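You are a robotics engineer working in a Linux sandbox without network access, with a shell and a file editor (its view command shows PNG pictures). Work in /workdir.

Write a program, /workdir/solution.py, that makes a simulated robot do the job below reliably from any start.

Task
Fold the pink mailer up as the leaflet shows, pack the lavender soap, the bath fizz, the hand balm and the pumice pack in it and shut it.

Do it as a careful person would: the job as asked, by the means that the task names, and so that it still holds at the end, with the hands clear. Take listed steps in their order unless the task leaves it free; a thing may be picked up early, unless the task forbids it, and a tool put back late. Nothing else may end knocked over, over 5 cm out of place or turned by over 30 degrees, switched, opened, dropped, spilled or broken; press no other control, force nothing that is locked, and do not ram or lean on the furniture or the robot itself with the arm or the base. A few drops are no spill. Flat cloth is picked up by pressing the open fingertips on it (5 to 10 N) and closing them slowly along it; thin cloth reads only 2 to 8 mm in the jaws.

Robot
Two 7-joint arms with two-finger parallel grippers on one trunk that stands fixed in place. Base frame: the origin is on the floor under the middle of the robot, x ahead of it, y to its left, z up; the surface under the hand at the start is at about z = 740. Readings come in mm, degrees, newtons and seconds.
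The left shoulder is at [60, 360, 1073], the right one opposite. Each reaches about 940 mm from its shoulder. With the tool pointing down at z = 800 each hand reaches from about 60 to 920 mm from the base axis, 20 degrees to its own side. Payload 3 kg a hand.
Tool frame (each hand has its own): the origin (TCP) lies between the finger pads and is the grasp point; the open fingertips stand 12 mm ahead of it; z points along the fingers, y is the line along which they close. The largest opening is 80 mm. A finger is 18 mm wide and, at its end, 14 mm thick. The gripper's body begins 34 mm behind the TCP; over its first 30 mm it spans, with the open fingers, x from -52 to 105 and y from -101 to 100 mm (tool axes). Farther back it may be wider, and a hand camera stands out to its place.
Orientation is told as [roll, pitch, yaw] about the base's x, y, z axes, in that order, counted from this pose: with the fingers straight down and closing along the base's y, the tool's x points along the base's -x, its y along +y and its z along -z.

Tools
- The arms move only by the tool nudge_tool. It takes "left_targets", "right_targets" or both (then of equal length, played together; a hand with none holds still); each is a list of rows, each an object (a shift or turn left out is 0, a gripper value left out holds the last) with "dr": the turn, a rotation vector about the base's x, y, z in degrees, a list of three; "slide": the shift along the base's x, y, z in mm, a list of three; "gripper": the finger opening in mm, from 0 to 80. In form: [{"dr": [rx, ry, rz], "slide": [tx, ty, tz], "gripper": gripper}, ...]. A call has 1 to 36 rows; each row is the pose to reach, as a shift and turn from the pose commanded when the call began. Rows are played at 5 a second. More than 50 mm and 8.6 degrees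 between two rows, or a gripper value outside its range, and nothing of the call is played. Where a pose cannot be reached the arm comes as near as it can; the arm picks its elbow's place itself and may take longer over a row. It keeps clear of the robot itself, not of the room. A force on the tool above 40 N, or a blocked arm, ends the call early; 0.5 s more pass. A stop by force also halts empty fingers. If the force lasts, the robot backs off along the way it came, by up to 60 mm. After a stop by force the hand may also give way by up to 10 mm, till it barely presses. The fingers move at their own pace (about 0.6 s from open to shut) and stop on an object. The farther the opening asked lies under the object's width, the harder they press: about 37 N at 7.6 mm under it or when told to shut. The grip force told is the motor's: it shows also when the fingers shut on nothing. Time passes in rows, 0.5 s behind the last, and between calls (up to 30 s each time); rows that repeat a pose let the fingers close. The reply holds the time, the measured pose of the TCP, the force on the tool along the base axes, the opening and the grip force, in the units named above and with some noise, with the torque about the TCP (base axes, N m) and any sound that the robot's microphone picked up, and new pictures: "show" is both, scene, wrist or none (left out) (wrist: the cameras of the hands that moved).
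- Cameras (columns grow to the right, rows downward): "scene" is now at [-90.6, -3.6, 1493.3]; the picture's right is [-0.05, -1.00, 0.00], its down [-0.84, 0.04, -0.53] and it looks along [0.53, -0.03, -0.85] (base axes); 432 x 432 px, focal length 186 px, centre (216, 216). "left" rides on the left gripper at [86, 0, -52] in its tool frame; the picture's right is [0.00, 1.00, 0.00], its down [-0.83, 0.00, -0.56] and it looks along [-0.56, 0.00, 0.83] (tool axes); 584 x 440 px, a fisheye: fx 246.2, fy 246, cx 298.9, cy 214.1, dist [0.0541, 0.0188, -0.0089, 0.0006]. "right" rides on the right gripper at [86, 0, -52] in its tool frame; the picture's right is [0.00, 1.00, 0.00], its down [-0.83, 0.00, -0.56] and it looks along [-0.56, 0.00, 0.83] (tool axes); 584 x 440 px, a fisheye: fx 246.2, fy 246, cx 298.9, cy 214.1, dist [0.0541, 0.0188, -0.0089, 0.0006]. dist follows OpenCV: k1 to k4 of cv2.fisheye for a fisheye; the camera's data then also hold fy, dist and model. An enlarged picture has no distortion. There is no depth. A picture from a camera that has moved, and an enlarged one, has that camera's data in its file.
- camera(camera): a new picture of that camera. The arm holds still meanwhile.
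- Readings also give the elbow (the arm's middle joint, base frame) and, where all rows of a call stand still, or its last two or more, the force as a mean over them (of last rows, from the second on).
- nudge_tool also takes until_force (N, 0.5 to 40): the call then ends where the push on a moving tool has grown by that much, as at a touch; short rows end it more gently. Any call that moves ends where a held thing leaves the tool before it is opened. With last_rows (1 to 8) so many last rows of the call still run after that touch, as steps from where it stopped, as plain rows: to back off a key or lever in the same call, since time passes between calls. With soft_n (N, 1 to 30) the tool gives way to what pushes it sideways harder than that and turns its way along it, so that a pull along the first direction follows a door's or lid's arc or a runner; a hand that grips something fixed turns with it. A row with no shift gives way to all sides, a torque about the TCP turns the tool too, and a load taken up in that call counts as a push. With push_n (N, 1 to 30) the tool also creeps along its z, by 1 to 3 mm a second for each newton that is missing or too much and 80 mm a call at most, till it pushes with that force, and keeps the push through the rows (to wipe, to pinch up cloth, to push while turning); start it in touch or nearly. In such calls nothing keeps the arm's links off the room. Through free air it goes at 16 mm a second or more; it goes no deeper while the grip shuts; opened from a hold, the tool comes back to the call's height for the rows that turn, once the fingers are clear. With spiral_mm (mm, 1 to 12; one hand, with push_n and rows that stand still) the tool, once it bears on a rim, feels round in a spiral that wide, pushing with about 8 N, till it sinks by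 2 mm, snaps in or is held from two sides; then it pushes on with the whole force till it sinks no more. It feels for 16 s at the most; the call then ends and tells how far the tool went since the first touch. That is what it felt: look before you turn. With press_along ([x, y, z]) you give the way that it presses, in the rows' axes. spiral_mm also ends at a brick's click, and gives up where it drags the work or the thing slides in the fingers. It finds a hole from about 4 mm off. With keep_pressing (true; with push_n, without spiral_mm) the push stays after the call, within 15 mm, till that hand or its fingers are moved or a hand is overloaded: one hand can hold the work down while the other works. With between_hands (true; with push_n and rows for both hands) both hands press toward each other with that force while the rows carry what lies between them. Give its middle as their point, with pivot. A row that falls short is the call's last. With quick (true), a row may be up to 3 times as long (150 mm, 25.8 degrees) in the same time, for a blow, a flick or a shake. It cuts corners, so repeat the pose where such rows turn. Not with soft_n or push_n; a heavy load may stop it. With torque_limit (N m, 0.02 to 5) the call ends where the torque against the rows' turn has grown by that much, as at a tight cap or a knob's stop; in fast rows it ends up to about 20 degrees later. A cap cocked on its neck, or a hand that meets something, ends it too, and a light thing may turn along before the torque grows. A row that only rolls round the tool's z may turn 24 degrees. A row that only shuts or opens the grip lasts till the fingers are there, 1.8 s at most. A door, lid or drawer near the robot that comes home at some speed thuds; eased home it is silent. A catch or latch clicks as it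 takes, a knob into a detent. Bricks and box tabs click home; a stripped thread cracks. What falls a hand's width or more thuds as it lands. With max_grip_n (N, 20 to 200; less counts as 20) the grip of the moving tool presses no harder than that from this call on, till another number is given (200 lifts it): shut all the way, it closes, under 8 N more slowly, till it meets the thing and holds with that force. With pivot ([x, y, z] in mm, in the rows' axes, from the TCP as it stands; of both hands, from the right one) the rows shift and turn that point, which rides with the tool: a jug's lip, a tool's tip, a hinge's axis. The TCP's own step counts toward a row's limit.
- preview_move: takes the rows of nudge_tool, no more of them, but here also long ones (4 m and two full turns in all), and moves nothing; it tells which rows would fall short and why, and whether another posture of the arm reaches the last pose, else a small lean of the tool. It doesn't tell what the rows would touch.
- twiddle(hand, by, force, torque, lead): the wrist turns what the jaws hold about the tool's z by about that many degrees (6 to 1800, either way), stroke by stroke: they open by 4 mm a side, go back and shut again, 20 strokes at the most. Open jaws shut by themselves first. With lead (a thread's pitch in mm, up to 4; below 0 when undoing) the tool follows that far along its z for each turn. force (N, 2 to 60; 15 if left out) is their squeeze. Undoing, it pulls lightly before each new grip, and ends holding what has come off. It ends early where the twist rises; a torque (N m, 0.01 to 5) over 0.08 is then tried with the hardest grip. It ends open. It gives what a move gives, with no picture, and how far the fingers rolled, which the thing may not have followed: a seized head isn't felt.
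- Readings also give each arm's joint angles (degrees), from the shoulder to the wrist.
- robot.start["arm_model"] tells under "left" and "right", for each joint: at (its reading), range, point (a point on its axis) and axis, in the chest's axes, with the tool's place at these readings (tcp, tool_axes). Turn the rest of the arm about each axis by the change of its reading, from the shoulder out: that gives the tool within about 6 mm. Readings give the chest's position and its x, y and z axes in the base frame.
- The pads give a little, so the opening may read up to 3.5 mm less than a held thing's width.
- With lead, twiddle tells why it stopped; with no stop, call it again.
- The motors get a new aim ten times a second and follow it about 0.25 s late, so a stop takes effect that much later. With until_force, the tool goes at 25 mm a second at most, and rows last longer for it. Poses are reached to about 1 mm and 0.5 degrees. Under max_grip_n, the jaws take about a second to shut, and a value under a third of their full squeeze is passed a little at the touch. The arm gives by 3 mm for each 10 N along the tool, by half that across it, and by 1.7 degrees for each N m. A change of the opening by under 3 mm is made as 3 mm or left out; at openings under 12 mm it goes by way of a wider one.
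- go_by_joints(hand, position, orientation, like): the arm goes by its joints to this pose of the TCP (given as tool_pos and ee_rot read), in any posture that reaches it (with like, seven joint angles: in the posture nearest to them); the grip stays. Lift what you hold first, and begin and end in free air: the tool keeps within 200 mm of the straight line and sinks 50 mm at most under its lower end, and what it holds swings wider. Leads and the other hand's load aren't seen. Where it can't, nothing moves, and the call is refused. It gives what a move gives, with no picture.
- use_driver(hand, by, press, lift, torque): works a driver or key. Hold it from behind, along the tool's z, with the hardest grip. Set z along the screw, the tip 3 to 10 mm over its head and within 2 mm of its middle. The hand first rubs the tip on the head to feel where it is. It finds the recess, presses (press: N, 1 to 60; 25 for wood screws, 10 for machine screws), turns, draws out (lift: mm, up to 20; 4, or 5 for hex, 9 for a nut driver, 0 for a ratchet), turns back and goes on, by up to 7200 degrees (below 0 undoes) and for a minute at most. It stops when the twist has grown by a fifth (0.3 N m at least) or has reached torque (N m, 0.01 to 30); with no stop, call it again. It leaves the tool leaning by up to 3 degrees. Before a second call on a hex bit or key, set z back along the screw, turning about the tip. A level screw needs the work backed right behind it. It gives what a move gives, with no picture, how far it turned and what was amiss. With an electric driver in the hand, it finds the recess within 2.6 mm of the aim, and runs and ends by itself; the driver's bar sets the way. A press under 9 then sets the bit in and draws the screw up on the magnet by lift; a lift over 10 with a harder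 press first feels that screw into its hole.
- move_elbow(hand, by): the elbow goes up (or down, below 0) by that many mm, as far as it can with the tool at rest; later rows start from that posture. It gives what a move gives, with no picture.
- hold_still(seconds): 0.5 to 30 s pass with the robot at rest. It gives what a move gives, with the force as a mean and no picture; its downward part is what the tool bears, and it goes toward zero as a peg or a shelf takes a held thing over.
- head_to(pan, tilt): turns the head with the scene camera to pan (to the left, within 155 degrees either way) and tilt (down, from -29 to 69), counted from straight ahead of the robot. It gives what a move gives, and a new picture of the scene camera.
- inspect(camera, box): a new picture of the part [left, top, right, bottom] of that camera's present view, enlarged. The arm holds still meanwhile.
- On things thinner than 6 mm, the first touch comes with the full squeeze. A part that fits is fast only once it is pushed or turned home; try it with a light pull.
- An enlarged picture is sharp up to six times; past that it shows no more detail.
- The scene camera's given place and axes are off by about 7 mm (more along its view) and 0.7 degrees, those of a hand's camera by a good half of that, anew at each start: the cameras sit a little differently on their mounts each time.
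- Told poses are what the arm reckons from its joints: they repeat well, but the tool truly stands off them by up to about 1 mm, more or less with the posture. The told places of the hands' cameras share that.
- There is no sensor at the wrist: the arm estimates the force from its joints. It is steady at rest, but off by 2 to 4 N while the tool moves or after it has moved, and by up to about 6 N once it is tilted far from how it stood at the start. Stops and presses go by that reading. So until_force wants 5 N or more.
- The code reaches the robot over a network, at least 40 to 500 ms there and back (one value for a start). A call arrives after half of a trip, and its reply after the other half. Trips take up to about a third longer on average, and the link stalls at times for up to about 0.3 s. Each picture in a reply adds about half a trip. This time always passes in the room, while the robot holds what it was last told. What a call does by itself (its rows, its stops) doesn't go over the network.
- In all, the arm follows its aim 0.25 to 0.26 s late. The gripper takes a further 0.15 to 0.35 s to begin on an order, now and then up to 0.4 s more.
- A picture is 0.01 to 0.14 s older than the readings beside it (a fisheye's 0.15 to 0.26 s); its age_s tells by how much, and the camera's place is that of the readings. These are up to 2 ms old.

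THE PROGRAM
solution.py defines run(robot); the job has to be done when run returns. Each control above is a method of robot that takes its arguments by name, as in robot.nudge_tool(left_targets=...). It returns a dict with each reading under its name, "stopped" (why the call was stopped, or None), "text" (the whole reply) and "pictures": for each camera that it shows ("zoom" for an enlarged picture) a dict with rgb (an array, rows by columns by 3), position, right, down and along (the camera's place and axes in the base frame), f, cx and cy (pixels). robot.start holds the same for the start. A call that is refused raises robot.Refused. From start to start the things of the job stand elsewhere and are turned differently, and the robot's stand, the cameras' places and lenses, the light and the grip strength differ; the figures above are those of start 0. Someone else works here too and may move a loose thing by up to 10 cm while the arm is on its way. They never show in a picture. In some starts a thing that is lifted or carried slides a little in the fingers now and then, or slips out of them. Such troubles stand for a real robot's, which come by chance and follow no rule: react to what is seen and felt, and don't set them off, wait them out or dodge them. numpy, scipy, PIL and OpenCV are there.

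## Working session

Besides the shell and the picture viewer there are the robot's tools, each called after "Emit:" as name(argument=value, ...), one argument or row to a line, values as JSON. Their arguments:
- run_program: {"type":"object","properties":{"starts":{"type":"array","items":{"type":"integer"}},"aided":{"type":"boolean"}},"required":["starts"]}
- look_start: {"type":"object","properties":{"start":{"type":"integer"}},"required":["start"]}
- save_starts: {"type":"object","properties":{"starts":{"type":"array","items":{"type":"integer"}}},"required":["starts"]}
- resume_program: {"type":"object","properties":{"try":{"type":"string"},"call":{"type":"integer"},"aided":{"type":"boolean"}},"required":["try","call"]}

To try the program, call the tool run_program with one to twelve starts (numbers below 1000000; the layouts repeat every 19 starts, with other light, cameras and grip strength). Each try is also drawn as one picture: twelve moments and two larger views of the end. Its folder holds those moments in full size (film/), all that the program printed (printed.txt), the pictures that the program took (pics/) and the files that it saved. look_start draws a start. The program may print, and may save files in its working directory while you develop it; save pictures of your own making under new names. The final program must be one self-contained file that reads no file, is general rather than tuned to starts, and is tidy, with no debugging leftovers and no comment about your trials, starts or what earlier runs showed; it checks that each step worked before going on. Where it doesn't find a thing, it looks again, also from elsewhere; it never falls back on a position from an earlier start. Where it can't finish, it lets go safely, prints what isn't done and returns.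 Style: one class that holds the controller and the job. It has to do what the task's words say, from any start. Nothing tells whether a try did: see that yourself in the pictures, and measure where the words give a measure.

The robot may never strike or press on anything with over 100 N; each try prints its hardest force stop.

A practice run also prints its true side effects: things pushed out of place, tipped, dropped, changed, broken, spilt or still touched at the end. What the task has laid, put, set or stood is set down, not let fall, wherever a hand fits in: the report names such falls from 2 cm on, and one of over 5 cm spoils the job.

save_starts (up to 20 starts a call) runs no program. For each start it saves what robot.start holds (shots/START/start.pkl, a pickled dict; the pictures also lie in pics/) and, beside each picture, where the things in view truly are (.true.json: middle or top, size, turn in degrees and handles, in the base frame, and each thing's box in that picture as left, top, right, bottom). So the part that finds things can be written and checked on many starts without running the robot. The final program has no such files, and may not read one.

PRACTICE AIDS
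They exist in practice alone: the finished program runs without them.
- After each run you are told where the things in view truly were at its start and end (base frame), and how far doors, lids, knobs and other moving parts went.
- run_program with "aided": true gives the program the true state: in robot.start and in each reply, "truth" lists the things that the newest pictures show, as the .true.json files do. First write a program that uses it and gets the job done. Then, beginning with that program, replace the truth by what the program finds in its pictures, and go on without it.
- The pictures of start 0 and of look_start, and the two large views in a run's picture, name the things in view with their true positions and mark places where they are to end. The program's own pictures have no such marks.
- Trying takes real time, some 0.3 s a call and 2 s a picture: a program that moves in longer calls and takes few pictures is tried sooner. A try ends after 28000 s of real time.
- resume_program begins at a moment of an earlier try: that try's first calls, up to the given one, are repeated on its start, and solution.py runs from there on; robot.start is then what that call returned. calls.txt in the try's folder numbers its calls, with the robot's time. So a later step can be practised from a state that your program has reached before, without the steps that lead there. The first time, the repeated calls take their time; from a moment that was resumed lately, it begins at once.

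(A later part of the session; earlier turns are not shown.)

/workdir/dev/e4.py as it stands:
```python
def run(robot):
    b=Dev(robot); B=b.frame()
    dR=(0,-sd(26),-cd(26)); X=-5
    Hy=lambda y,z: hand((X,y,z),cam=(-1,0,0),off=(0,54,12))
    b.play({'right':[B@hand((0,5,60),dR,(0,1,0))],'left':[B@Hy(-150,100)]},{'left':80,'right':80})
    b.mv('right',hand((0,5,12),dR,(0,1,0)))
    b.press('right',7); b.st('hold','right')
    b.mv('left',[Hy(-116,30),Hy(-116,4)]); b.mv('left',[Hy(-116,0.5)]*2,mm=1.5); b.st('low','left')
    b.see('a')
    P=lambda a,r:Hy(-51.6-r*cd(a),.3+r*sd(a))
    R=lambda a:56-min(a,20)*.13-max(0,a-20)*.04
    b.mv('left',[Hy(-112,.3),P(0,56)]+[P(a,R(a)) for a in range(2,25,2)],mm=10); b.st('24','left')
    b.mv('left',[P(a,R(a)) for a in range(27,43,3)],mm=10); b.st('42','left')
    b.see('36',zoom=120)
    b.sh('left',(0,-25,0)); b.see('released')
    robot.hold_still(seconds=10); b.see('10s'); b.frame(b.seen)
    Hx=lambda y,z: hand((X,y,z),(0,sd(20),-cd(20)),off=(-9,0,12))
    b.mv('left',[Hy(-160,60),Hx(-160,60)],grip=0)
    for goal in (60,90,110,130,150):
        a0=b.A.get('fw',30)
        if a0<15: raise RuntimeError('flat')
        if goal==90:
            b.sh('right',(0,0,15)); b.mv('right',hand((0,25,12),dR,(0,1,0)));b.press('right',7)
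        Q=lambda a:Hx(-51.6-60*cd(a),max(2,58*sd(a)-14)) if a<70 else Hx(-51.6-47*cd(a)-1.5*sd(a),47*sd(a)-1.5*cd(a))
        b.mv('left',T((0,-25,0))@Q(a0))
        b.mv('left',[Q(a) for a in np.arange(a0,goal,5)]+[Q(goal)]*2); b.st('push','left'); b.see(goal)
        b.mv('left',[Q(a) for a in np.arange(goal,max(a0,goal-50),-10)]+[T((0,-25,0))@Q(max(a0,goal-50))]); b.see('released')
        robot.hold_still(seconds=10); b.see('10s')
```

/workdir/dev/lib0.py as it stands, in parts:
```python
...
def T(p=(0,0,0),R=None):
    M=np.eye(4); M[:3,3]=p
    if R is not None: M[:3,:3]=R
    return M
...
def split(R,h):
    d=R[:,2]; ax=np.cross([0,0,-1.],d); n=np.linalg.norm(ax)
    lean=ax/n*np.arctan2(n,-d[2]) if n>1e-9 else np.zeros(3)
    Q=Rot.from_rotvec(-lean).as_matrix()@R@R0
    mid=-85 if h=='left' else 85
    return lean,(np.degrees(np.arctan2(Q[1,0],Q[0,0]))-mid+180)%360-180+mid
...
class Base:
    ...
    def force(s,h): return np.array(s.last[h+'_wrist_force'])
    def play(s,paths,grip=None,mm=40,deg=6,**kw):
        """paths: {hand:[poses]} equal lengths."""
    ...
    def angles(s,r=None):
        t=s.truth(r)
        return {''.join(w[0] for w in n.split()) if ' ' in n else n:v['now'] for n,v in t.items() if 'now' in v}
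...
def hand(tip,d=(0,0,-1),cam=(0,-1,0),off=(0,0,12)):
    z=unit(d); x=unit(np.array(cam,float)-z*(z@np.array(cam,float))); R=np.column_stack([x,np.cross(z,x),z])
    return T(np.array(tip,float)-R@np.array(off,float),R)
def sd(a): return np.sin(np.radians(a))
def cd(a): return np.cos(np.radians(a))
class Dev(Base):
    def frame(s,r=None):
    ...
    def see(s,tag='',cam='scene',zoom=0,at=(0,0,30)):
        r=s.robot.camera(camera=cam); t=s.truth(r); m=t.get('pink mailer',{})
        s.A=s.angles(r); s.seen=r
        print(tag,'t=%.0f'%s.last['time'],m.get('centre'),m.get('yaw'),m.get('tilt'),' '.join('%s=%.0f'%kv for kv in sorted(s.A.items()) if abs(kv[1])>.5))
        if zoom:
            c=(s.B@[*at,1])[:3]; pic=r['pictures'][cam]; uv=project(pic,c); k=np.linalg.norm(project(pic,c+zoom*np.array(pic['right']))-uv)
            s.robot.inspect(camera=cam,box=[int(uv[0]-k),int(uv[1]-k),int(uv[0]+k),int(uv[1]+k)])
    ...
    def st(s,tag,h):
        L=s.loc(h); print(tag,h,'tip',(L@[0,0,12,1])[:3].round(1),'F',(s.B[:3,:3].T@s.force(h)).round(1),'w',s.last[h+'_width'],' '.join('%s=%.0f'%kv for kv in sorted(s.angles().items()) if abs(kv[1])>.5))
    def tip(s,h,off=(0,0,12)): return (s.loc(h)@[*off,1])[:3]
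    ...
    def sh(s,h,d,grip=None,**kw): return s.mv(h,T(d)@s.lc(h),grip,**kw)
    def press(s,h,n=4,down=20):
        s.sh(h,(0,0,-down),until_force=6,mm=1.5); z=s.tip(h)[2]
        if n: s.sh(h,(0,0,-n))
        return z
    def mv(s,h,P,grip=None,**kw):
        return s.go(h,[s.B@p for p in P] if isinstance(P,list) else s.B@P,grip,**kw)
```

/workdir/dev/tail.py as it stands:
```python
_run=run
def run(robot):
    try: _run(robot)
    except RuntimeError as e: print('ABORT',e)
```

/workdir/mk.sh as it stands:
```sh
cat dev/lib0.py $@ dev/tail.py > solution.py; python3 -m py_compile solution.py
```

Emit:
run_program(
  starts=[11],
  aided=true,
)

```text
start 11: the program ran to its end; ended at 40 s after 16 calls; force stops 0; side effects: gift box is still touched; picture: runs/014_start11/film.png
truly, at the start (base frame, mm): pink mailer middle [482.0, -4.0, 741.0], turned -88.0 degrees; lavender soap middle [384.0, 219.0, 749.0], turned 143.0 degrees; pink mailer inside top [486.0, -4.0, 743.0], turned -88.0 degrees; bath fizz middle [403.0, 371.0, 749.0], turned -88.0 degrees; hand balm middle [430.0, -338.0, 749.0], turned -157.0 degrees; pumice pack middle [571.0, -418.0, 749.0], turned -167.0 degrees; pink mailer right inner wall middle [488.0, -195.0, 741.0], turned to -0.0 degrees (shut 90.0, open 0.0); pink mailer right wall top middle [487.0, -164.0, 741.0], turned to -0.0 degrees (shut 90.0, open 0.0); pink mailer right outer wall middle [486.0, -132.0, 741.0], turned to -0.0 degrees (shut 90.0, open 0.0); pink mailer left inner wall middle [476.0, 187.0, 741.0], turned to -0.0 degrees (shut 90.0, open 0.0); pink mailer left wall top middle [477.0, 156.0, 741.0], turned to -0.0 degrees (shut 90.0, open 0.0); pink mailer right back ear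 middle [565.0, -119.0, 741.0], turned to 0.0 degrees (shut 90.0, open 0.0); pink mailer right front ear middle [407.0, -124.0, 741.0], turned to -0.0 degrees (shut 90.0, open 0.0); pink mailer left back ear middle [558.0, 116.0, 741.0], turned to 0.0 degrees (shut 90.0, open 0.0); pink mailer left outer wall middle [478.0, 123.0, 741.0], turned to -0.0 degrees (shut 90.0, open 0.0); pink mailer left lid wing middle [639.0, 109.0, 741.0], turned to 0.0 degrees (shut 90.0, open 0.0)
truly, at the end (base frame, mm): pink mailer middle [486.0, -3.0, 741.0], turned -88.0 degrees; lavender soap middle [384.0, 219.0, 749.0], turned 143.0 degrees; pink mailer inside top [490.0, -3.0, 743.0], turned -88.0 degrees; bath fizz middle [403.0, 371.0, 749.0], turned -88.0 degrees; hand balm middle [430.0, -338.0, 749.0], turned -157.0 degrees; pumice pack middle [571.0, -418.0, 749.0], turned -167.0 degrees; pink mailer back wall middle [566.0, -1.0, 742.0], turned to 0.0 degrees (shut 90.0, open 0.0); pink mailer front wall middle [405.0, -5.0, 742.0], turned to 0.0 degrees (shut 90.0, open 0.0); pink mailer left outer wall middle [482.0, 124.0, 742.0], turned to 0.0 degrees (shut 90.0, open 0.0); pink mailer right outer wall middle [489.0, -130.0, 742.0], turned to 0.0 degrees (shut 90.0, open 0.0); pink mailer left back ear middle [561.0, 117.0, 742.0], turned to 0.0 degrees (shut 90.0, open 0.0); pink mailer right back ear middle [568.0, -118.0, 742.0], turned to 0.0 degrees (shut 90.0, open 0.0); pink mailer left front ear middle [403.0, 112.0, 742.0], turned to 0.0 degrees (shut 90.0, open 0.0); pink mailer right front ear middle [410.0, -123.0, 742.0], turned to 0.0 degrees (shut 90.0, open 0.0); pink mailer lid middle [645.0, 2.0, 742.0], turned to -0.0 degrees (shut 90.0,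 open 0.0); pink mailer left wall top middle [481.0, 157.0, 742.0], turned to -0.0 degrees (shut 90.0, open 0.0)
truly, parts that move: pink mailer right inner wall turns from 90 (shut) to 0 (open) degrees: -0 at the start, -0 to -0 on the way, -0 at the end; pink mailer right wall top turns from 90 (shut) to 0 (open) degrees: -0 at the start, -0 to -0 on the way, -0 at the end; pink mailer right outer wall turns from 90 (shut) to 0 (open) degrees: -0 at the start, -0 to -0 on the way, 0 at the end; pink mailer left inner wall turns from 90 (shut) to 0 (open) degrees: -0 at the start, -0 to -0 on the way, -0 at the end; pink mailer left wall top turns from 90 (shut) to 0 (open) degrees: -0 at the start, -0 to -0 on the way, -0 at the end; pink mailer right back ear turns from 90 (shut) to 0 (open) degrees: 0 at the start, 0 to 0 on the way, 0 at the end; pink mailer right front ear turns from 90 (shut) to 0 (open) degrees: -0 at the start, -0 to -0 on the way, 0 at the end; pink mailer left back ear turns from 90 (shut) to 0 (open) degrees: 0 at the start, 0 to 0 on the way, 0 at the end
hold right tip [-0.3  5.5  6.4] F [ 1.9 -3.  18.8] w 79.8 
low left tip [  -4.5 -170.     1.1] F [0.7 0.2 0.9] w 80.1 
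a t=15 [483.0, -4.0, 741.0] -88.0 0 
24 left tip [  -4.9 -153.4   22.9] F [1.9 0.5 0.1] w 80.1 
42 left tip [  -4.1 -144.5   36.6] F [ 0.7 -0.7  0.4] w 80.1 
36 t=21 [486.0, -3.0, 741.0] -88.0 0 
released t=23 [486.0, -3.0, 741.0] -88.0 0 
10s t=23 [486.0, -3.0, 741.0] -88.0 0 
ABORT flat
```

```bash
cd /workdir; python3 - <<'E'
s=open('dev/e4.py').read()
e=s.index("    robot.hold_still(seconds=10); b.see('10s'); b.frame(b.seen)")
s='''def run(robot):
    b=Dev(robot); B=b.frame()
    dR=(0,-sd(26),-cd(26)); X=-5; W=50
    Hp=lambda y,z,t: hand((X,y,z),(0,sd(t),-cd(t)),cam=(-1,0,0),off=(0,-W/2,12))
    Hy=lambda y,z:Hp(y,z,0)
    b.play({'right':[B@hand((0,70,60),dR,(0,1,0))],'left':[B@Hp(-150,100,3)]},{'left':W,'right':80})
    b.mv('right',hand((0,70,12),dR,(0,1,0)))
    b.press('right',6); b.st('hold','right')
    for pre in (1.5,3):
        b.mv('left',[Hp(-115,30,3),Hp(-115,5,3)]); b.mv('left',[Hp(-115,1,3)]*2,mm=1.5); b.st('low','left')
        b.see('a')
        y=-110+pre
        b.mv('left',[Hp(-112,1,3),Hp(y,1,3)]+[Hp(y+z*.15,1+z,3+z*2) for z in np.arange(1,16,1.5)],mm=10); b.st('scoop','left'); b.see('s')
        if b.A.get('fw',0)+b.A.get('bw',0)>5: break
        b.sh('left',(0,-20,10))
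    else: raise RuntimeError('no')
    y+=2.2
    b.mv('left',[Hp(y+6,12,36)],mm=3); b.st('under','left'); b.see('u',zoom=120)
    b.sh('right',(0,0,15)); b.mv('right',hand((0,40,22),dR,(0,1,0)));b.press('right',6,30); b.see('reheld'); b.frame(b.seen)
    t=38
    P=lambda a: Hp(-51.6-58.4*cd(a)-1.4*sd(a)+9*sd(t),1.4+58.4*sd(a)-1.4*cd(a)-9*cd(t),t) if a<52 else Hp(-51.6-49*cd(a)-1.4*sd(a),1.4+49*sd(a)-1.4*cd(a),t)
    for a in (25,35,45,60,75):
        b.mv('left',P(a),mm=4); b.st(a,'left')
    b.mv('left',[P(a) for a in (65,55,45,35,25,20)],mm=4);b.st('back','left')
    b.sh('left',(0,-30,0)); b.see('released')
'''+s[e:]
s=s.replace("if a0<15","if a0<8")
open('dev/e4.py','w').write(s)
E
sh mk.sh dev/e4.py
```

```text
(no output)
```

Emit:
run_program(
  starts=[11],
  aided=true,
)

```text
start 11: the program ran to its end; ended at 30 s after 16 calls; force stops 0; side effects: gift box back is still touched; picture: runs/015_start11/film.png
truly, at the start (base frame, mm): pink mailer middle [482.0, -4.0, 741.0], turned -88.0 degrees; lavender soap middle [384.0, 219.0, 749.0], turned 143.0 degrees; pink mailer inside top [486.0, -4.0, 743.0], turned -88.0 degrees; bath fizz middle [403.0, 371.0, 749.0], turned -88.0 degrees; hand balm middle [430.0, -338.0, 749.0], turned -157.0 degrees; pumice pack middle [571.0, -418.0, 749.0], turned -167.0 degrees; pink mailer right inner wall middle [488.0, -195.0, 741.0], turned to -0.0 degrees (shut 90.0, open 0.0); pink mailer right wall top middle [487.0, -164.0, 741.0], turned to -0.0 degrees (shut 90.0, open 0.0); pink mailer right outer wall middle [486.0, -132.0, 741.0], turned to -0.0 degrees (shut 90.0, open 0.0); pink mailer left inner wall middle [476.0, 187.0, 741.0], turned to -0.0 degrees (shut 90.0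, open 0.0); pink mailer left wall top middle [477.0, 156.0, 741.0], turned to -0.0 degrees (shut 90.0, open 0.0); pink mailer right back ear middle [565.0, -119.0, 741.0], turned to 0.0 degrees (shut 90.0, open 0.0); pink mailer right front ear middle [407.0, -124.0, 741.0], turned to -0.0 degrees (shut 90.0, open 0.0); pink mailer left back ear middle [558.0, 116.0, 741.0], turned to 0.0 degrees (shut 90.0, open 0.0); pink mailer left outer wall middle [478.0, 123.0, 741.0], turned to -0.0 degrees (shut 90.0, open 0.0); pink mailer left lid wing middle [639.0, 109.0, 741.0], turned to 0.0 degrees (shut 90.0, open 0.0)
truly, at the end (base frame, mm): pink mailer middle [484.0, -3.0, 742.0], turned -88.0 degrees; lavender soap middle [384.0, 219.0, 749.0], turned 143.0 degrees; pink mailer inside top [488.0, -3.0, 743.0], turned -88.0 degrees; bath fizz middle [403.0, 371.0, 749.0], turned -88.0 degrees; hand balm middle [430.0, -338.0, 749.0], turned -157.0 degrees; pumice pack middle [571.0, -418.0, 749.0], turned -167.0 degrees; pink mailer back wall middle [565.0, -1.0, 741.0], turned to 0.0 degrees (shut 90.0, open 0.0); pink mailer front wall middle [404.0, -6.0, 742.0], turned to -0.0 degrees (shut 90.0, open 0.0); pink mailer lid middle [644.0, 2.0, 742.0], turned to 0.0 degrees (shut 90.0, open 0.0); pink mailer left back ear middle [560.0, 117.0, 742.0], turned to 0.0 degrees (shut 90.0, open 0.0); pink mailer right back ear middle [567.0, -118.0, 742.0], turned to 0.0 degrees (shut 90.0, open 0.0); pink mailer left front ear middle [402.0, 112.0, 742.0], turned to 0.0 degrees (shut 90.0, open 0.0); pink mailer right front ear middle [409.0, -123.0, 742.0], turned to 0.0 degrees (shut 90.0, open 0.0); pink mailer left lid wing middle [641.0, 110.0, 742.0],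 turned to 0.0 degrees (shut 90.0, open 0.0); pink mailer right lid wing middle [647.0, -106.0, 742.0], turned to 0.0 degrees (shut 90.0, open 0.0); pink mailer left outer wall middle [480.0, 124.0, 742.0], turned to 0.0 degrees (shut 90.0, open 0.0)
truly, parts that move: pink mailer right inner wall turns from 90 (shut) to 0 (open) degrees: -0 at the start, -0 to -0 on the way, -0 at the end; pink mailer right wall top turns from 90 (shut) to 0 (open) degrees: -0 at the start, -0 to -0 on the way, -0 at the end; pink mailer right outer wall turns from 90 (shut) to 0 (open) degrees: -0 at the start, -0 to -0 on the way, 0 at the end; pink mailer left inner wall turns from 90 (shut) to 0 (open) degrees: -0 at the start, -0 to -0 on the way, -0 at the end; pink mailer left wall top turns from 90 (shut) to 0 (open) degrees: -0 at the start, -0 to -0 on the way, -0 at the end; pink mailer right back ear turns from 90 (shut) to 0 (open) degrees: 0 at the start, 0 to 0 on the way, 0 at the end; pink mailer right front ear turns from 90 (shut) to 0 (open) degrees: -0 at the start, -0 to -0 on the way, 0 at the end; pink mailer left back ear turns from 90 (shut) to 0 (open) degrees: 0 at the start, 0 to 0 on the way, 0 at the end
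hold right tip [ 0.2 70.1  6.6] F [ 3.4 -2.8 14.4] w 80.1 
low left tip [ -4.7 -90.7   3. ] F [0.9 0.3 1. ] w 50.1 
a t=15 [483.0, -4.0, 742.0] -88.0 0 
scoop left tip [ -5.1 -85.6  29.3] F [-0.8  0.6  0.6] w 50.1 
s t=19 [483.0, -4.0, 742.0] -88.0 0 
low left tip [ -4.8 -90.7   3.3] F [ 1.8 -1.1  1.3] w 50.1 
a t=24 [484.0, -3.0, 742.0] -88.0 0 
scoop left tip [ -4.7 -83.2  29.5] F [0.1 0.3 1. ] w 50.1 
s t=28 [484.0, -3.0, 742.0] -88.0 0 
ABORT no
```

```bash
cd /workdir; cat > dev/e5.py <<'E'
def run(robot):
    b=Dev(robot); B=b.frame()
    dR=(0,-sd(26),-cd(26)); X=-5; W=50
    off=(0,-W/2,12)
    Hp=lambda y,z,t: hand((X,y,z),(0,sd(t),-cd(t)),cam=(-1,0,0),off=off)
    b.play({'right':[B@hand((0,70,60),dR,(0,1,0))],'left':[B@Hp(-150,100,3)]},{'left':W,'right':80})
    b.mv('right',hand((0,70,12),dR,(0,1,0)))
    b.press('right',7); b.st('hold','right')
    def log(y,z,t,pic=False):
        b.mv('left',Hp(y,z,t)); A=b.angles(); F=b.B[:3,:3].T@b.force('left')
        print('cmd %.1f %.1f %d'%(y,z,t),'at',b.tip('left',off)[1:].round(1),'F',F[1:].round(1),'w',b.last['left_width'],'fw',A.get('fw'),'bw',A.get('bw'))
        if pic: b.see('',cam='left',zoom=22,at=b.tip('left',off)+[0,0,5]); b.see('')
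    b.mv('left',[Hp(-115,30,3),Hp(-115,5,3)]); b.see('a'); b.frame(b.seen)
    for z in (2,1,0): log(-114,z,3)
    for y in (-111,-109,-108,-107): log(y,0.3,3,y==-107)
    for z in (1.5,3,4.5,6): log(-106.7+z*.1,z,3,z in(3,6))
    for z in (8,10,12,14,16): log(-106.7+z*.1,z,3+(z-6)*3,z in(12,))
E
sh mk.sh dev/e5.py
```

```text
(no output)
```

Emit:
run_program(
  starts=[11],
  aided=true,
)

```text
start 11: the program ran to its end; ended at 37 s after 34 calls; force stops 0; side effects: gift box back is still touched; picture: runs/016_start11/film.png
truly, at the start (base frame, mm): pink mailer middle [482.0, -4.0, 741.0], turned -88.0 degrees; lavender soap middle [384.0, 219.0, 749.0], turned 143.0 degrees; pink mailer inside top [486.0, -4.0, 743.0], turned -88.0 degrees; bath fizz middle [403.0, 371.0, 749.0], turned -88.0 degrees; hand balm middle [430.0, -338.0, 749.0], turned -157.0 degrees; pumice pack middle [571.0, -418.0, 749.0], turned -167.0 degrees; pink mailer right inner wall middle [488.0, -195.0, 741.0], turned to -0.0 degrees (shut 90.0, open 0.0); pink mailer right wall top middle [487.0, -164.0, 741.0], turned to -0.0 degrees (shut 90.0, open 0.0); pink mailer right outer wall middle [486.0, -132.0, 741.0], turned to -0.0 degrees (shut 90.0, open 0.0); pink mailer left inner wall middle [476.0, 187.0, 741.0], turned to -0.0 degrees (shut 90.0, open 0.0); pink mailer left wall top middle [477.0, 156.0, 741.0], turned to -0.0 degrees (shut 90.0, open 0.0); pink mailer right back ear middle [565.0, -119.0, 741.0], turned to 0.0 degrees (shut 90.0, open 0.0); pink mailer right front ear middle [407.0, -124.0, 741.0], turned to -0.0 degrees (shut 90.0, open 0.0); pink mailer left back ear middle [558.0, 116.0, 741.0], turned to 0.0 degrees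 (shut 90.0, open 0.0); pink mailer left outer wall middle [478.0, 123.0, 741.0], turned to -0.0 degrees (shut 90.0, open 0.0); pink mailer left lid wing middle [639.0, 109.0, 741.0], turned to 0.0 degrees (shut 90.0, open 0.0)
truly, at the end (base frame, mm): pink mailer middle [485.0, -3.0, 742.0], turned -88.0 degrees; lavender soap middle [384.0, 219.0, 749.0], turned 143.0 degrees; pink mailer inside top [489.0, -3.0, 743.0], turned -88.0 degrees; bath fizz middle [403.0, 371.0, 749.0], turned -88.0 degrees; hand balm middle [430.0, -338.0, 749.0], turned -157.0 degrees; pumice pack middle [571.0, -418.0, 749.0], turned -167.0 degrees; pink mailer back wall middle [566.0, 0.0, 741.0], turned to 0.1 degrees (shut 90.0, open 0.0); pink mailer front wall middle [405.0, -5.0, 742.0], turned to 0.1 degrees (shut 90.0, open 0.0); pink mailer lid middle [644.0, 2.0, 742.0], turned to 0.0 degrees (shut 90.0, open 0.0); pink mailer left back ear middle [560.0, 117.0, 742.0], turned to 0.0 degrees (shut 90.0, open 0.0); pink mailer right back ear middle [568.0, -118.0, 742.0], turned to 0.0 degrees (shut 90.0, open 0.0); pink mailer left front ear middle [402.0, 112.0, 742.0], turned to 0.0 degrees (shut 90.0, open 0.0); pink mailer right front ear middle [409.0, -123.0, 742.0], turned to 0.0 degrees (shut 90.0, open 0.0); pink mailer left lid wing middle [641.0, 110.0, 742.0], turned to 0.0 degrees (shut 90.0, open 0.0); pink mailer right lid wing middle [648.0, -106.0, 742.0], turned to 0.0 degrees (shut 90.0, open 0.0); pink mailer left outer wall middle [481.0, 125.0, 742.0], turned to 0.3 degrees (shut 90.0, open 0.0)
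truly, parts that move: pink mailer right inner wall turns from 90 (shut) to 0 (open) degrees: -0 at the start, -0 to -0 on the way, -0 at the end; pink mailer right wall top turns from 90 (shut) to 0 (open) degrees: -0 at the start, -0 to -0 on the way, -0 at the end; pink mailer right outer wall turns from 90 (shut) to 0 (open) degrees: -0 at the start, -0 to -0 on the way, 0 at the end; pink mailer left inner wall turns from 90 (shut) to 0 (open) degrees: -0 at the start, -0 to -0 on the way, -0 at the end; pink mailer left wall top turns from 90 (shut) to 0 (open) degrees: -0 at the start, -0 to -0 on the way, -0 at the end; pink mailer right back ear turns from 90 (shut) to 0 (open) degrees: 0 at the start, 0 to 0 on the way, 0 at the end; pink mailer right front ear turns from 90 (shut) to 0 (open) degrees: -0 at the start, -0 to -0 on the way, 0 at the end; pink mailer left back ear turns from 90 (shut) to 0 (open) degrees: 0 at the start, 0 to 0 on the way, 0 at the end
hold right tip [-0.3 71.1  6.4] F [ 4.9 -2.7 17.3] w 79.8 
a t=13 [483.0, -3.0, 742.0] -88.0 0 
cmd -114.0 2.0 3 at [-113.9    1.6] F [0.5 1.5] w 50.1 fw -0.0 bw -0.0
cmd -114.0 1.0 3 at [-114.5    1.1] F [1.  0.7] w 50.1 fw -0.0 bw -0.0
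cmd -114.0 0.0 3 at [-114.3    1.1] F [-0.9  2.9] w 50.4 fw -0.0 bw -0.0
cmd -111.0 0.3 3 at [-111.6    1.2] F [-2.1  4.4] w 50.1 fw -0.0 bw -0.0
cmd -109.0 0.3 3 at [-109.9    1.2] F [-1.1  3.4] w 50.1 fw -0.0 bw -0.0
cmd -108.0 0.3 3 at [-108.7    1.2] F [-2.4  2.6] w 50.4 fw -0.0 bw -0.0
cmd -107.0 0.3 3 at [-108.7    1.2] F [-2.5  4. ] w 50.4 fw -0.0 bw -0.0
 t=21 [484.0, -3.0, 742.0] -88.0 0 
 t=21 [484.0, -3.0, 742.0] -88.0 0 
cmd -106.5 1.5 3 at [-108.3    1.2] F [-2.9  2.5] w 50.7 fw -0.0 bw 0.0
cmd -106.4 3.0 3 at [-107.9    2. ] F [-2.   0.1] w 50.4 fw -0.0 bw 0.4
 t=25 [484.0, -3.0, 742.0] -88.0 0 
 t=25 [484.0, -3.0, 742.0] -88.0 0 
cmd -106.2 4.5 3 at [-107.7    3.6] F [-4.6 -0.2] w 50.7 fw -0.0 bw 0.8
cmd -106.1 6.0 3 at [-107.8    5. ] F [-4.   0.8] w 50.4 fw -0.0 bw 1.4
 t=28 [484.0, -3.0, 743.0] -88.0 1 bw=1
 t=28 [484.0, -3.0, 743.0] -88.0 1 bw=1
cmd -105.9 8.0 9 at [-106.    8.] F [-0.5  1.6] w 50.1 fw 0.1 bw 0.1
cmd -105.7 10.0 15 at [-105.8    9.7] F [ 1.1 -0.3] w 50.1 fw 0.1 bw 0.1
cmd -105.5 12.0 21 at [-105.9   11.6] F [-0.6 -0.3] w 50.1 fw 0.1 bw 0.1
 t=33 [485.0, -3.0, 742.0] -88.0 0 
 t=33 [485.0, -3.0, 742.0] -88.0 0 
cmd -105.3 14.0 27 at [-105.1   13.9] F [-1.4  0.7] w 50.1 fw 0.1 bw 0.1
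cmd -105.1 16.0 33 at [-104.9   15.5] F [0.9 0.7] w 50.1 fw 0.1 bw 0.1
```

```bash
cd /workdir; cat > dev/sheet.py <<'E'
import sys,glob,cv2,numpy as np
d=sorted(glob.glob('runs/*'))[-1] if sys.argv[1]=='-' else glob.glob('runs/%s_*'%sys.argv[1])[0]
fs=sorted(glob.glob(d+'/pics/*_zoom.png'))
size=int(sys.argv[2]) if len(sys.argv)>2 else 400
cols=int(sys.argv[3]) if len(sys.argv)>3 else 4
if len(sys.argv)>4: fs=eval('fs[%s]'%sys.argv[4])
ims=[]
for f in fs:
    im=cv2.imread(f); im=cv2.resize(im,(size,size),interpolation=cv2.INTER_AREA); cv2.putText(im,f.split('/')[-1][:-9],(3,14),0,.5,(0,255,255),1); ims.append(im)
cols=min(cols,len(ims))
while len(ims)%cols: ims.append(ims[0]*0)
cv2.imwrite('pics/sheet.png',np.vstack([np.hstack(ims[i:i+cols]) for i in range(0,len(ims),cols)]))
print(d,len(fs))
E
python3 dev/sheet.py - 330
```

```text
runs/016_start11 4
```

View /workdir/pics/sheet.png

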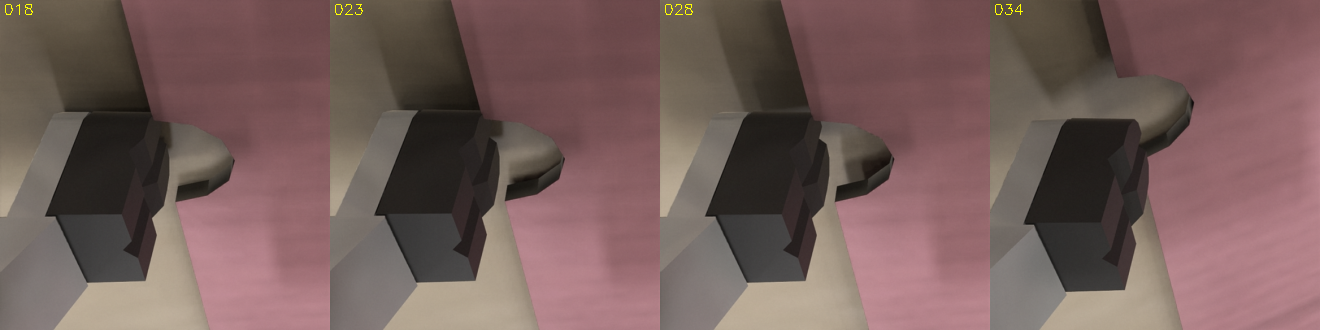

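```bash
cd /workdir; cat > dev/e5.py <<'E'
def run(robot):
    b=Dev(robot); B=b.frame()
    dR=(0,-sd(26),-cd(26)); X=-28; W=50
    off=(0,-W/2,12)
    Hp=lambda y,z,t: hand((X,y,z),(0,sd(t),-cd(t)),cam=(-1,0,0),off=off)
    b.play({'right':[B@hand((-10,70,60),dR,(0,1,0))],'left':[B@Hp(-150,100,3)]},{'left':W,'right':80})
    b.mv('right',hand((-10,70,12),dR,(0,1,0)))
    b.press('right',7); b.st('hold','right')
    def log(tag):
        A=b.angles(); F=b.B[:3,:3].T@b.force('left')
        print('  ',tag,'at',b.tip('left',off)[1:].round(1),'F',F[1:].round(1),'w',b.last['left_width'],'fw',A.get('fw'),'bw',A.get('bw'))
    def trial(pre,t0,k):
        b.mv('left',[Hp(-115,30,t0),Hp(-115,5,t0)]); b.see('%s %s'%(off,pre)); b.frame(b.seen)
        z0=.6+14*sd(t0)
        y=-110+pre
        b.mv('left',[Hp(-114,z0+1,t0),Hp(-113,z0,t0),Hp(y,z0,t0)]+[Hp(y+k*z,z0+z,t0) for z in (1,2.5,4,6,8)],mm=4); log('8')
        b.mv('left',[Hp(y+k*z,z0+z,t0+(z-8)*1.5) for z in np.arange(9,17,1.)]); log('16')
        b.mv('left',[Hp(y+k*z,z0+16,t0+(z-8)*1.5) for z in np.arange(17,28,1.)]); log('tilt')
        b.mv('left',Hp(y+k*27+5,z0+12,t0+19*1.5),mm=1.5); log('under')
        b.see('',cam='left',zoom=22,at=b.tip('left',off)+[0,0,5])
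        b.sh('left',(0,-25,0))
    trial(2,2,.1); trial(3.5,2,.15)
    b.mv('left',Hp(-150,40,0),grip=0); off=(0,14,12); W=0
    trial(2,0,.1); trial(3.5,0,.15)
E
sh mk.sh dev/e5.py
```

```text
(no output)
```

Emit:
run_program(
  starts=[11],
  aided=true,
)

```text
start 11: the program ran to its end; ended at 72 s after 41 calls; force stops 0; side effects: gift box back is still touched; picture: runs/017_start11/film.png
truly, at the start (base frame, mm): pink mailer middle [482.0, -4.0, 741.0], turned -88.0 degrees; lavender soap middle [384.0, 219.0, 749.0], turned 143.0 degrees; pink mailer inside top [486.0, -4.0, 743.0], turned -88.0 degrees; bath fizz middle [403.0, 371.0, 749.0], turned -88.0 degrees; hand balm middle [430.0, -338.0, 749.0], turned -157.0 degrees; pumice pack middle [571.0, -418.0, 749.0], turned -167.0 degrees; pink mailer right inner wall middle [488.0, -195.0, 741.0], turned to -0.0 degrees (shut 90.0, open 0.0); pink mailer right wall top middle [487.0, -164.0, 741.0], turned to -0.0 degrees (shut 90.0, open 0.0); pink mailer right outer wall middle [486.0, -132.0, 741.0], turned to -0.0 degrees (shut 90.0, open 0.0); pink mailer left inner wall middle [476.0, 187.0, 741.0], turned to -0.0 degrees (shut 90.0, open 0.0); pink mailer left wall top middle [477.0, 156.0, 741.0], turned to -0.0 degrees (shut 90.0, open 0.0); pink mailer right back ear middle [565.0, -119.0, 741.0], turned to 0.0 degrees (shut 90.0, open 0.0); pink mailer right front ear middle [407.0, -124.0, 741.0], turned to -0.0 degrees (shut 90.0, open 0.0); pink mailer left back ear middle [558.0, 116.0, 741.0], turned to 0.0 degrees (shut 90.0, open 0.0); pink mailer left outer wall middle [478.0, 123.0, 741.0], turned to -0.0 degrees (shut 90.0, open 0.0); pink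 mailer left lid wing middle [639.0, 109.0, 741.0], turned to 0.0 degrees (shut 90.0, open 0.0)
truly, at the end (base frame, mm): pink mailer middle [488.0, -3.0, 742.0], turned -88.0 degrees; lavender soap middle [384.0, 219.0, 749.0], turned 143.0 degrees; pink mailer inside top [491.0, -3.0, 743.0], turned -88.0 degrees; bath fizz middle [403.0, 371.0, 749.0], turned -88.0 degrees; hand balm middle [430.0, -338.0, 749.0], turned -157.0 degrees; pumice pack middle [571.0, -418.0, 749.0], turned -167.0 degrees; pink mailer back wall middle [568.0, -1.0, 741.0], turned to 0.0 degrees (shut 90.0, open 0.0); pink mailer front wall middle [407.0, -6.0, 742.0], turned to 1.2 degrees (shut 90.0, open 0.0); pink mailer lid middle [647.0, 1.0, 742.0], turned to 0.0 degrees (shut 90.0, open 0.0); pink mailer left back ear middle [563.0, 116.0, 742.0], turned to 0.0 degrees (shut 90.0, open 0.0); pink mailer left front ear middle [405.0, 112.0, 742.0], turned to -0.0 degrees (shut 90.0, open 0.0); pink mailer right back ear middle [570.0, -118.0, 742.0], turned to 0.0 degrees (shut 90.0, open 0.0); pink mailer left lid wing middle [644.0, 109.0, 742.0], turned to 0.0 degrees (shut 90.0, open 0.0); pink mailer left outer wall middle [484.0, 124.0, 742.0], turned to 0.7 degrees (shut 90.0, open 0.0); pink mailer right lid wing middle [650.0, -107.0, 742.0], turned to 0.0 degrees (shut 90.0, open 0.0); pink mailer right outer wall middle [491.0, -131.0, 742.0], turned to 0.7 degrees (shut 90.0, open 0.0)
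truly, parts that move: pink mailer right inner wall turns from 90 (shut) to 0 (open) degrees: -0 at the start, -0 to -0 on the way, -0 at the end; pink mailer right wall top turns from 90 (shut) to 0 (open) degrees: -0 at the start, -0 to -0 on the way, -0 at the end; pink mailer right outer wall turns from 90 (shut) to 0 (open) degrees: -0 at the start, -0 to 0.7 on the way, 0.7 at the end; pink mailer left inner wall turns from 90 (shut) to 0 (open) degrees: -0 at the start, -0 to -0 on the way, -0 at the end; pink mailer left wall top turns from 90 (shut) to 0 (open) degrees: -0 at the start, -0 to -0 on the way, -0 at the end; pink mailer right back ear turns from 90 (shut) to 0 (open) degrees: 0 at the start, 0 to 0 on the way, 0 at the end; pink mailer right front ear turns from 90 (shut) to 0 (open) degrees: -0 at the start, -0 to -0 on the way, -0 at the end; pink mailer left back ear turns from 90 (shut) to 0 (open) degrees: 0 at the start, 0 to 0 on the way, 0 at the end
hold right tip [-10.2  70.8   6.4] F [ 4.3 -3.  17. ] w 80.1 
(0, -25.0, 12) 2 t=13 [484.0, -3.0, 742.0] -88.0 0 
   8 at [-107.6    9.7] F [-1.2  0.5] w 50.1 fw -0.0 bw 0.0
   16 at [-106.7   18.1] F [-0.1  1.1] w 50.1 fw -0.0 bw 0.0
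   tilt at [-105.4   17.5] F [ 0.4 -0.4] w 50.1 fw -0.0 bw 0.0
   under at [-101.4   14.1] F [0.4 1.7] w 50.1 fw -0.0 bw 0.0
 t=24 [484.0, -3.0, 742.0] -88.0 0 
(0, -25.0, 12) 3.5 t=28 [484.0, -3.0, 742.0] -88.0 0 
   8 at [-107.6    8.6] F [-3.1  0. ] w 50.7 fw 0.4 bw 2.4
   16 at [-104.3   17.8] F [-0.   0.5] w 50.1 fw 1.2 bw 0.0
   tilt at [-102.3   17.7] F [1.5 1.2] w 50.1 fw 1.2 bw 0.0
   under at [-97.5  13.3] F [0.5 2.2] w 50.1 fw 1.2 bw 0.0
 t=38 [485.0, -3.0, 742.0] -88.0 0 fw=1 low=1
(0, 14, 12) 2 t=44 [485.0, -3.0, 742.0] -88.0 0 fw=1 low=1
   8 at [-108.4    8.9] F [-3.5  1. ] w 0.0 fw 1.0 bw 2.4
   16 at [-107.3   16.7] F [-3.8  1.7] w 0.0 fw 1.4 bw 4.8
   tilt at [-106.7   18.3] F [-4.   0.9] w 0.0 fw 1.8 bw 5.0
   under at [-104.5   14.1] F [-10.9   1.8] w 0.0 fw 1.8 bw 3.6
 t=55 [488.0, -3.0, 745.0] -88.0 4 bw=4 fw=2 low=1
(0, 14, 12) 3.5 t=59 [486.0, -3.0, 742.0] -88.0 0 fw=1 low=1
   8 at [-108.1    7.8] F [-4.2  0.1] w 0.0 fw 0.9 bw 2.5
   16 at [-106.8   16.5] F [-4.8  1.2] w 0.0 fw 1.4 bw 5.3
   tilt at [-106.2   16.5] F [-5.8  0.8] w 0.0 fw 1.4 bw 5.0
   under at [-103.7   13.4] F [-15.    3.7] w 0.0 fw 1.5 bw 3.8
 t=69 [489.0, -3.0, 745.0] -88.0 4 bw=4 fw=2 low=1
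```

```bash
cd /workdir; cat > dev/e6.py <<'E'
def run(robot):
    b=Dev(robot); B=b.frame()
    dR=(0,-sd(26),-cd(26)); X=-28
    off=(0,14,12)
    Hp=lambda y,z,t: hand((X,y,z),(0,sd(t),-cd(t)),cam=(-1,0,0),off=off)
    b.play({'right':[B@hand((-10,35,60),dR,(0,1,0))],'left':[B@Hp(-150,100,3)]},{'left':0,'right':80})
    b.mv('right',hand((-10,35,12),dR,(0,1,0)))
    b.press('right',7); b.st('hold','right')
    def log(tag):
        A=b.angles(); F=b.B[:3,:3].T@b.force('left')
        print('  ',tag,'at',b.tip('left',off)[1:].round(1),'F',F[1:].round(1),'fw',A.get('fw'),'bw',A.get('bw'))
    b.mv('left',[Hp(-115,30,0),Hp(-115,5,0)]); b.see('a'); b.frame(b.seen)
    def P(a):
        r=58.4-3-min(a,20)*.1; z=.5+r*sd(a)
        return Hp(-51.6-r*cd(a),z,min(1.8*(z-.5),20+.4*z,38))
    b.mv('left',[Hp(-114,1.5,0),Hp(-113,.5,0)]+[P(a) for a in np.arange(0,10.1,1.25)],mm=4); log('10')
    b.mv('left',[P(a) for a in np.arange(12,20.1,2)],mm=4); log('20')
    b.mv('left',[P(a) for a in np.arange(22,30.1,2)],mm=4); log('30')
    b.mv('left',[P(a) for a in np.arange(32,40.1,2)],mm=4); log('40')
    if b.angles()['fw']<20: raise RuntimeError('no')
    t=38
    Q=lambda a: Hp(-51.6-58.4*cd(a)-1.4*sd(a)+9*sd(t),1.4+58.4*sd(a)-1.4*cd(a)-9*cd(t),t) if a<52 else Hp(-51.6-49*cd(a)-1.4*sd(a),1.4+49*sd(a)-1.4*cd(a),t)
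    b.mv('left',Q(48),mm=2); log('48')
    for goal in (60,90,110):
        b.mv('left',[Q(a) for a in np.arange(50,goal+1,5)]); log(goal)
        b.mv('left',[Q(a) for a in np.arange(goal-5,34,-5)]); log('back at 35')
        if goal==60:
            b.mv('left',[Q(a) for a in (30,25,20)]); log('back at 20')
    b.sh('left',(0,-30,0)); b.see('released'); robot.hold_still(seconds=10); b.see('10s')
E
sh mk.sh dev/e6.py
```

```text
(no output)
```

Emit:
run_program(
  starts=[11],
  aided=true,
)

```text
start 11: the program ran to its end; ended at 23 s after 10 calls; force stops 0; side effects: gift box is still touched; gift box front is still touched; picture: runs/018_start11/film.png
truly, at the start (base frame, mm): pink mailer middle [482.0, -4.0, 741.0], turned -88.0 degrees; lavender soap middle [384.0, 219.0, 749.0], turned 143.0 degrees; pink mailer inside top [486.0, -4.0, 743.0], turned -88.0 degrees; bath fizz middle [403.0, 371.0, 749.0], turned -88.0 degrees; hand balm middle [430.0, -338.0, 749.0], turned -157.0 degrees; pumice pack middle [571.0, -418.0, 749.0], turned -167.0 degrees; pink mailer right inner wall middle [488.0, -195.0, 741.0], turned to -0.0 degrees (shut 90.0, open 0.0); pink mailer right wall top middle [487.0, -164.0, 741.0], turned to -0.0 degrees (shut 90.0, open 0.0); pink mailer right outer wall middle [486.0, -132.0, 741.0], turned to -0.0 degrees (shut 90.0, open 0.0); pink mailer left inner wall middle [476.0, 187.0, 741.0], turned to -0.0 degrees (shut 90.0, open 0.0); pink mailer left wall top middle [477.0, 156.0, 741.0], turned to -0.0 degrees (shut 90.0, open 0.0); pink mailer right back ear middle [565.0, -119.0, 741.0], turned to 0.0 degrees (shut 90.0, open 0.0); pink mailer right front ear middle [407.0, -124.0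, 741.0], turned to -0.0 degrees (shut 90.0, open 0.0); pink mailer left back ear middle [558.0, 116.0, 741.0], turned to 0.0 degrees (shut 90.0, open 0.0); pink mailer left outer wall middle [478.0, 123.0, 741.0], turned to -0.0 degrees (shut 90.0, open 0.0); pink mailer left lid wing middle [639.0, 109.0, 741.0], turned to 0.0 degrees (shut 90.0, open 0.0)
truly, at the end (base frame, mm): pink mailer middle [489.0, -4.0, 749.0], turned -88.0 degrees; lavender soap middle [384.0, 219.0, 749.0], turned 143.0 degrees; pink mailer inside top [493.0, -4.0, 750.0], turned -88.0 degrees; bath fizz middle [403.0, 371.0, 749.0], turned -88.0 degrees; hand balm middle [430.0, -338.0, 749.0], turned -157.0 degrees; pumice pack middle [571.0, -418.0, 749.0], turned -167.0 degrees; pink mailer back wall middle [569.0, -1.0, 741.0], turned to 8.0 degrees (shut 90.0, open 0.0); pink mailer front wall middle [411.0, -6.0, 766.0], turned to 12.5 degrees (shut 90.0, open 0.0); pink mailer left front ear middle [409.0, 111.0, 765.0], turned to 0.0 degrees (shut 90.0, open 0.0); pink mailer left back ear middle [564.0, 116.0, 742.0], turned to 0.0 degrees (shut 90.0, open 0.0); pink mailer lid middle [648.0, 1.0, 742.0], turned to 0.0 degrees (shut 90.0, open 0.0); pink mailer left outer wall middle [485.0, 123.0, 749.0], turned to 1.6 degrees (shut 90.0, open 0.0); pink mailer right back ear middle [572.0, -119.0, 741.0], turned to 0.0 degrees (shut 90.0, open 0.0); pink mailer right outer wall middle [493.0, -131.0, 749.0], turned to 1.5 degrees (shut 90.0, open 0.0); pink mailer right front ear middle [416.0, -124.0, 765.0], turned to 0.0 degrees (shut 90.0, open 0.0); pink mailer left wall top middle [484.0, 156.0, 750.0], turned to -0.0 degrees (shut 90.0, open 0.0)
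truly, parts that move: pink mailer right inner wall turns from 90 (shut) to 0 (open) degrees: -0 at the start, -0 to -0 on the way, -0 at the end; pink mailer right wall top turns from 90 (shut) to 0 (open) degrees: -0 at the start, -0 to -0 on the way, -0 at the end; pink mailer right outer wall turns from 90 (shut) to 0 (open) degrees: -0 at the start, -0 to 1.5 on the way, 1.5 at the end; pink mailer left inner wall turns from 90 (shut) to 0 (open) degrees: -0 at the start, -0 to -0 on the way, -0 at the end; pink mailer left wall top turns from 90 (shut) to 0 (open) degrees: -0 at the start, -0 to -0 on the way, -0 at the end; pink mailer right back ear turns from 90 (shut) to 0 (open) degrees: 0 at the start, 0 to 0 on the way, 0 at the end; pink mailer right front ear turns from 90 (shut) to 0 (open) degrees: -0 at the start, -0 to -0 on the way, 0 at the end; pink mailer left back ear turns from 90 (shut) to 0 (open) degrees: 0 at the start, 0 to 0 on the way, 0 at the end
hold right tip [-10.5  35.4   6.5] F [ 3.  -4.2 18.5] w 79.8 
a t=13 [483.0, -4.0, 741.0] -88.0 0 
   10 at [-106.3   10.1] F [-3.9 -0.5] fw 3.6 bw 1.7
   20 at [-104.3   19.7] F [-5.9 -0.6] fw 5.7 bw 4.2
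   30 at [-101.2   28.4] F [-11.1   1.1] fw 8.6 bw 6.3
   40 at [-97.2  36.8] F [-15.1   1.9] fw 12.5 bw 8.0
ABORT no
```

```bash
cd /workdir; sed -i "s/(-10,35,/(22,0,/g" dev/e6.py; sh mk.sh dev/e6.py
```

```text
(no output)
```

Emit:
run_program(
  starts=[11],
  aided=true,
)

```text
start 11: the program ran to its end; ended at 22 s after 10 calls; force stops 0; side effects: gift box is still touched; picture: runs/019_start11/film.png
truly, at the start (base frame, mm): pink mailer middle [482.0, -4.0, 741.0], turned -88.0 degrees; lavender soap middle [384.0, 219.0, 749.0], turned 143.0 degrees; pink mailer inside top [486.0, -4.0, 743.0], turned -88.0 degrees; bath fizz middle [403.0, 371.0, 749.0], turned -88.0 degrees; hand balm middle [430.0, -338.0, 749.0], turned -157.0 degrees; pumice pack middle [571.0, -418.0, 749.0], turned -167.0 degrees; pink mailer right inner wall middle [488.0, -195.0, 741.0], turned to -0.0 degrees (shut 90.0, open 0.0); pink mailer right wall top middle [487.0, -164.0, 741.0], turned to -0.0 degrees (shut 90.0, open 0.0); pink mailer right outer wall middle [486.0, -132.0, 741.0], turned to -0.0 degrees (shut 90.0, open 0.0); pink mailer left inner wall middle [476.0, 187.0, 741.0], turned to -0.0 degrees (shut 90.0, open 0.0); pink mailer left wall top middle [477.0, 156.0, 741.0], turned to -0.0 degrees (shut 90.0, open 0.0); pink mailer right back ear middle [565.0, -119.0, 741.0], turned to 0.0 degrees (shut 90.0, open 0.0); pink mailer right front ear middle [407.0, -124.0, 741.0], turned to -0.0 degrees (shut 90.0, open 0.0); pink mailer left back ear middle [558.0, 116.0, 741.0], turned to 0.0 degrees (shut 90.0, open 0.0); pink mailer left outer wall middle [478.0, 123.0, 741.0], turned to -0.0 degrees (shut 90.0,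 open 0.0); pink mailer left lid wing middle [639.0, 109.0, 741.0], turned to 0.0 degrees (shut 90.0, open 0.0)
truly, at the end (base frame, mm): pink mailer middle [485.0, -3.0, 741.0], turned -88.0 degrees; lavender soap middle [384.0, 219.0, 749.0], turned 143.0 degrees; pink mailer inside top [489.0, -3.0, 743.0], turned -88.0 degrees; bath fizz middle [403.0, 371.0, 749.0], turned -88.0 degrees; hand balm middle [430.0, -338.0, 749.0], turned -157.0 degrees; pumice pack middle [571.0, -418.0, 749.0], turned -167.0 degrees; pink mailer front wall middle [405.0, -5.0, 742.0], turned to 0.5 degrees (shut 90.0, open 0.0); pink mailer back wall middle [565.0, -1.0, 741.0], turned to 0.0 degrees (shut 90.0, open 0.0); pink mailer left front ear middle [403.0, 112.0, 742.0], turned to 0.0 degrees (shut 90.0, open 0.0); pink mailer right outer wall middle [488.0, -131.0, 742.0], turned to 0.0 degrees (shut 90.0, open 0.0); pink mailer right back ear middle [567.0, -118.0, 742.0], turned to 0.0 degrees (shut 90.0, open 0.0); pink mailer right front ear middle [409.0, -123.0, 742.0], turned to 0.0 degrees (shut 90.0, open 0.0); pink mailer right wall top middle [489.0, -163.0, 742.0], turned to -0.0 degrees (shut 90.0, open 0.0); pink mailer left outer wall middle [481.0, 124.0, 742.0], turned to 0.0 degrees (shut 90.0, open 0.0); pink mailer lid middle [644.0, 1.0, 741.0], turned to 0.0 degrees (shut 90.0, open 0.0); pink mailer left back ear middle [561.0, 116.0, 742.0], turned to 0.0 degrees (shut 90.0, open 0.0)
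truly, parts that move: pink mailer right inner wall turns from 90 (shut) to 0 (open) degrees: -0 at the start, -0 to -0 on the way, -0 at the end; pink mailer right wall top turns from 90 (shut) to 0 (open) degrees: -0 at the start, -0 to -0 on the way, -0 at the end; pink mailer right outer wall turns from 90 (shut) to 0 (open) degrees: -0 at the start, -0 to -0 on the way, 0 at the end; pink mailer left inner wall turns from 90 (shut) to 0 (open) degrees: -0 at the start, -0 to -0 on the way, -0 at the end; pink mailer left wall top turns from 90 (shut) to 0 (open) degrees: -0 at the start, -0 to -0 on the way, -0 at the end; pink mailer right back ear turns from 90 (shut) to 0 (open) degrees: 0 at the start, 0 to 0 on the way, 0 at the end; pink mailer right front ear turns from 90 (shut) to 0 (open) degrees: -0 at the start, -0 to -0 on the way, 0 at the end; pink mailer left back ear turns from 90 (shut) to 0 (open) degrees: 0 at the start, 0 to 0 on the way, 0 at the end
hold right tip [22.2  0.2  6.5] F [ 4.5 -4.9 18.7] w 80.1 
a t=13 [483.0, -4.0, 741.0] -88.0 0 
   10 at [-105.7   10.4] F [ 0.5 -0.1] fw 0.5 bw 0.0
   20 at [-101.8   19. ] F [1.  1.1] fw 0.5 bw 0.0
   30 at [-98.   27.4] F [-0.4  2.8] fw 0.5 bw 0.0
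   40 at [-92.9  35.1] F [0.5 0.8] fw 0.5 bw 0.0
ABORT no
```

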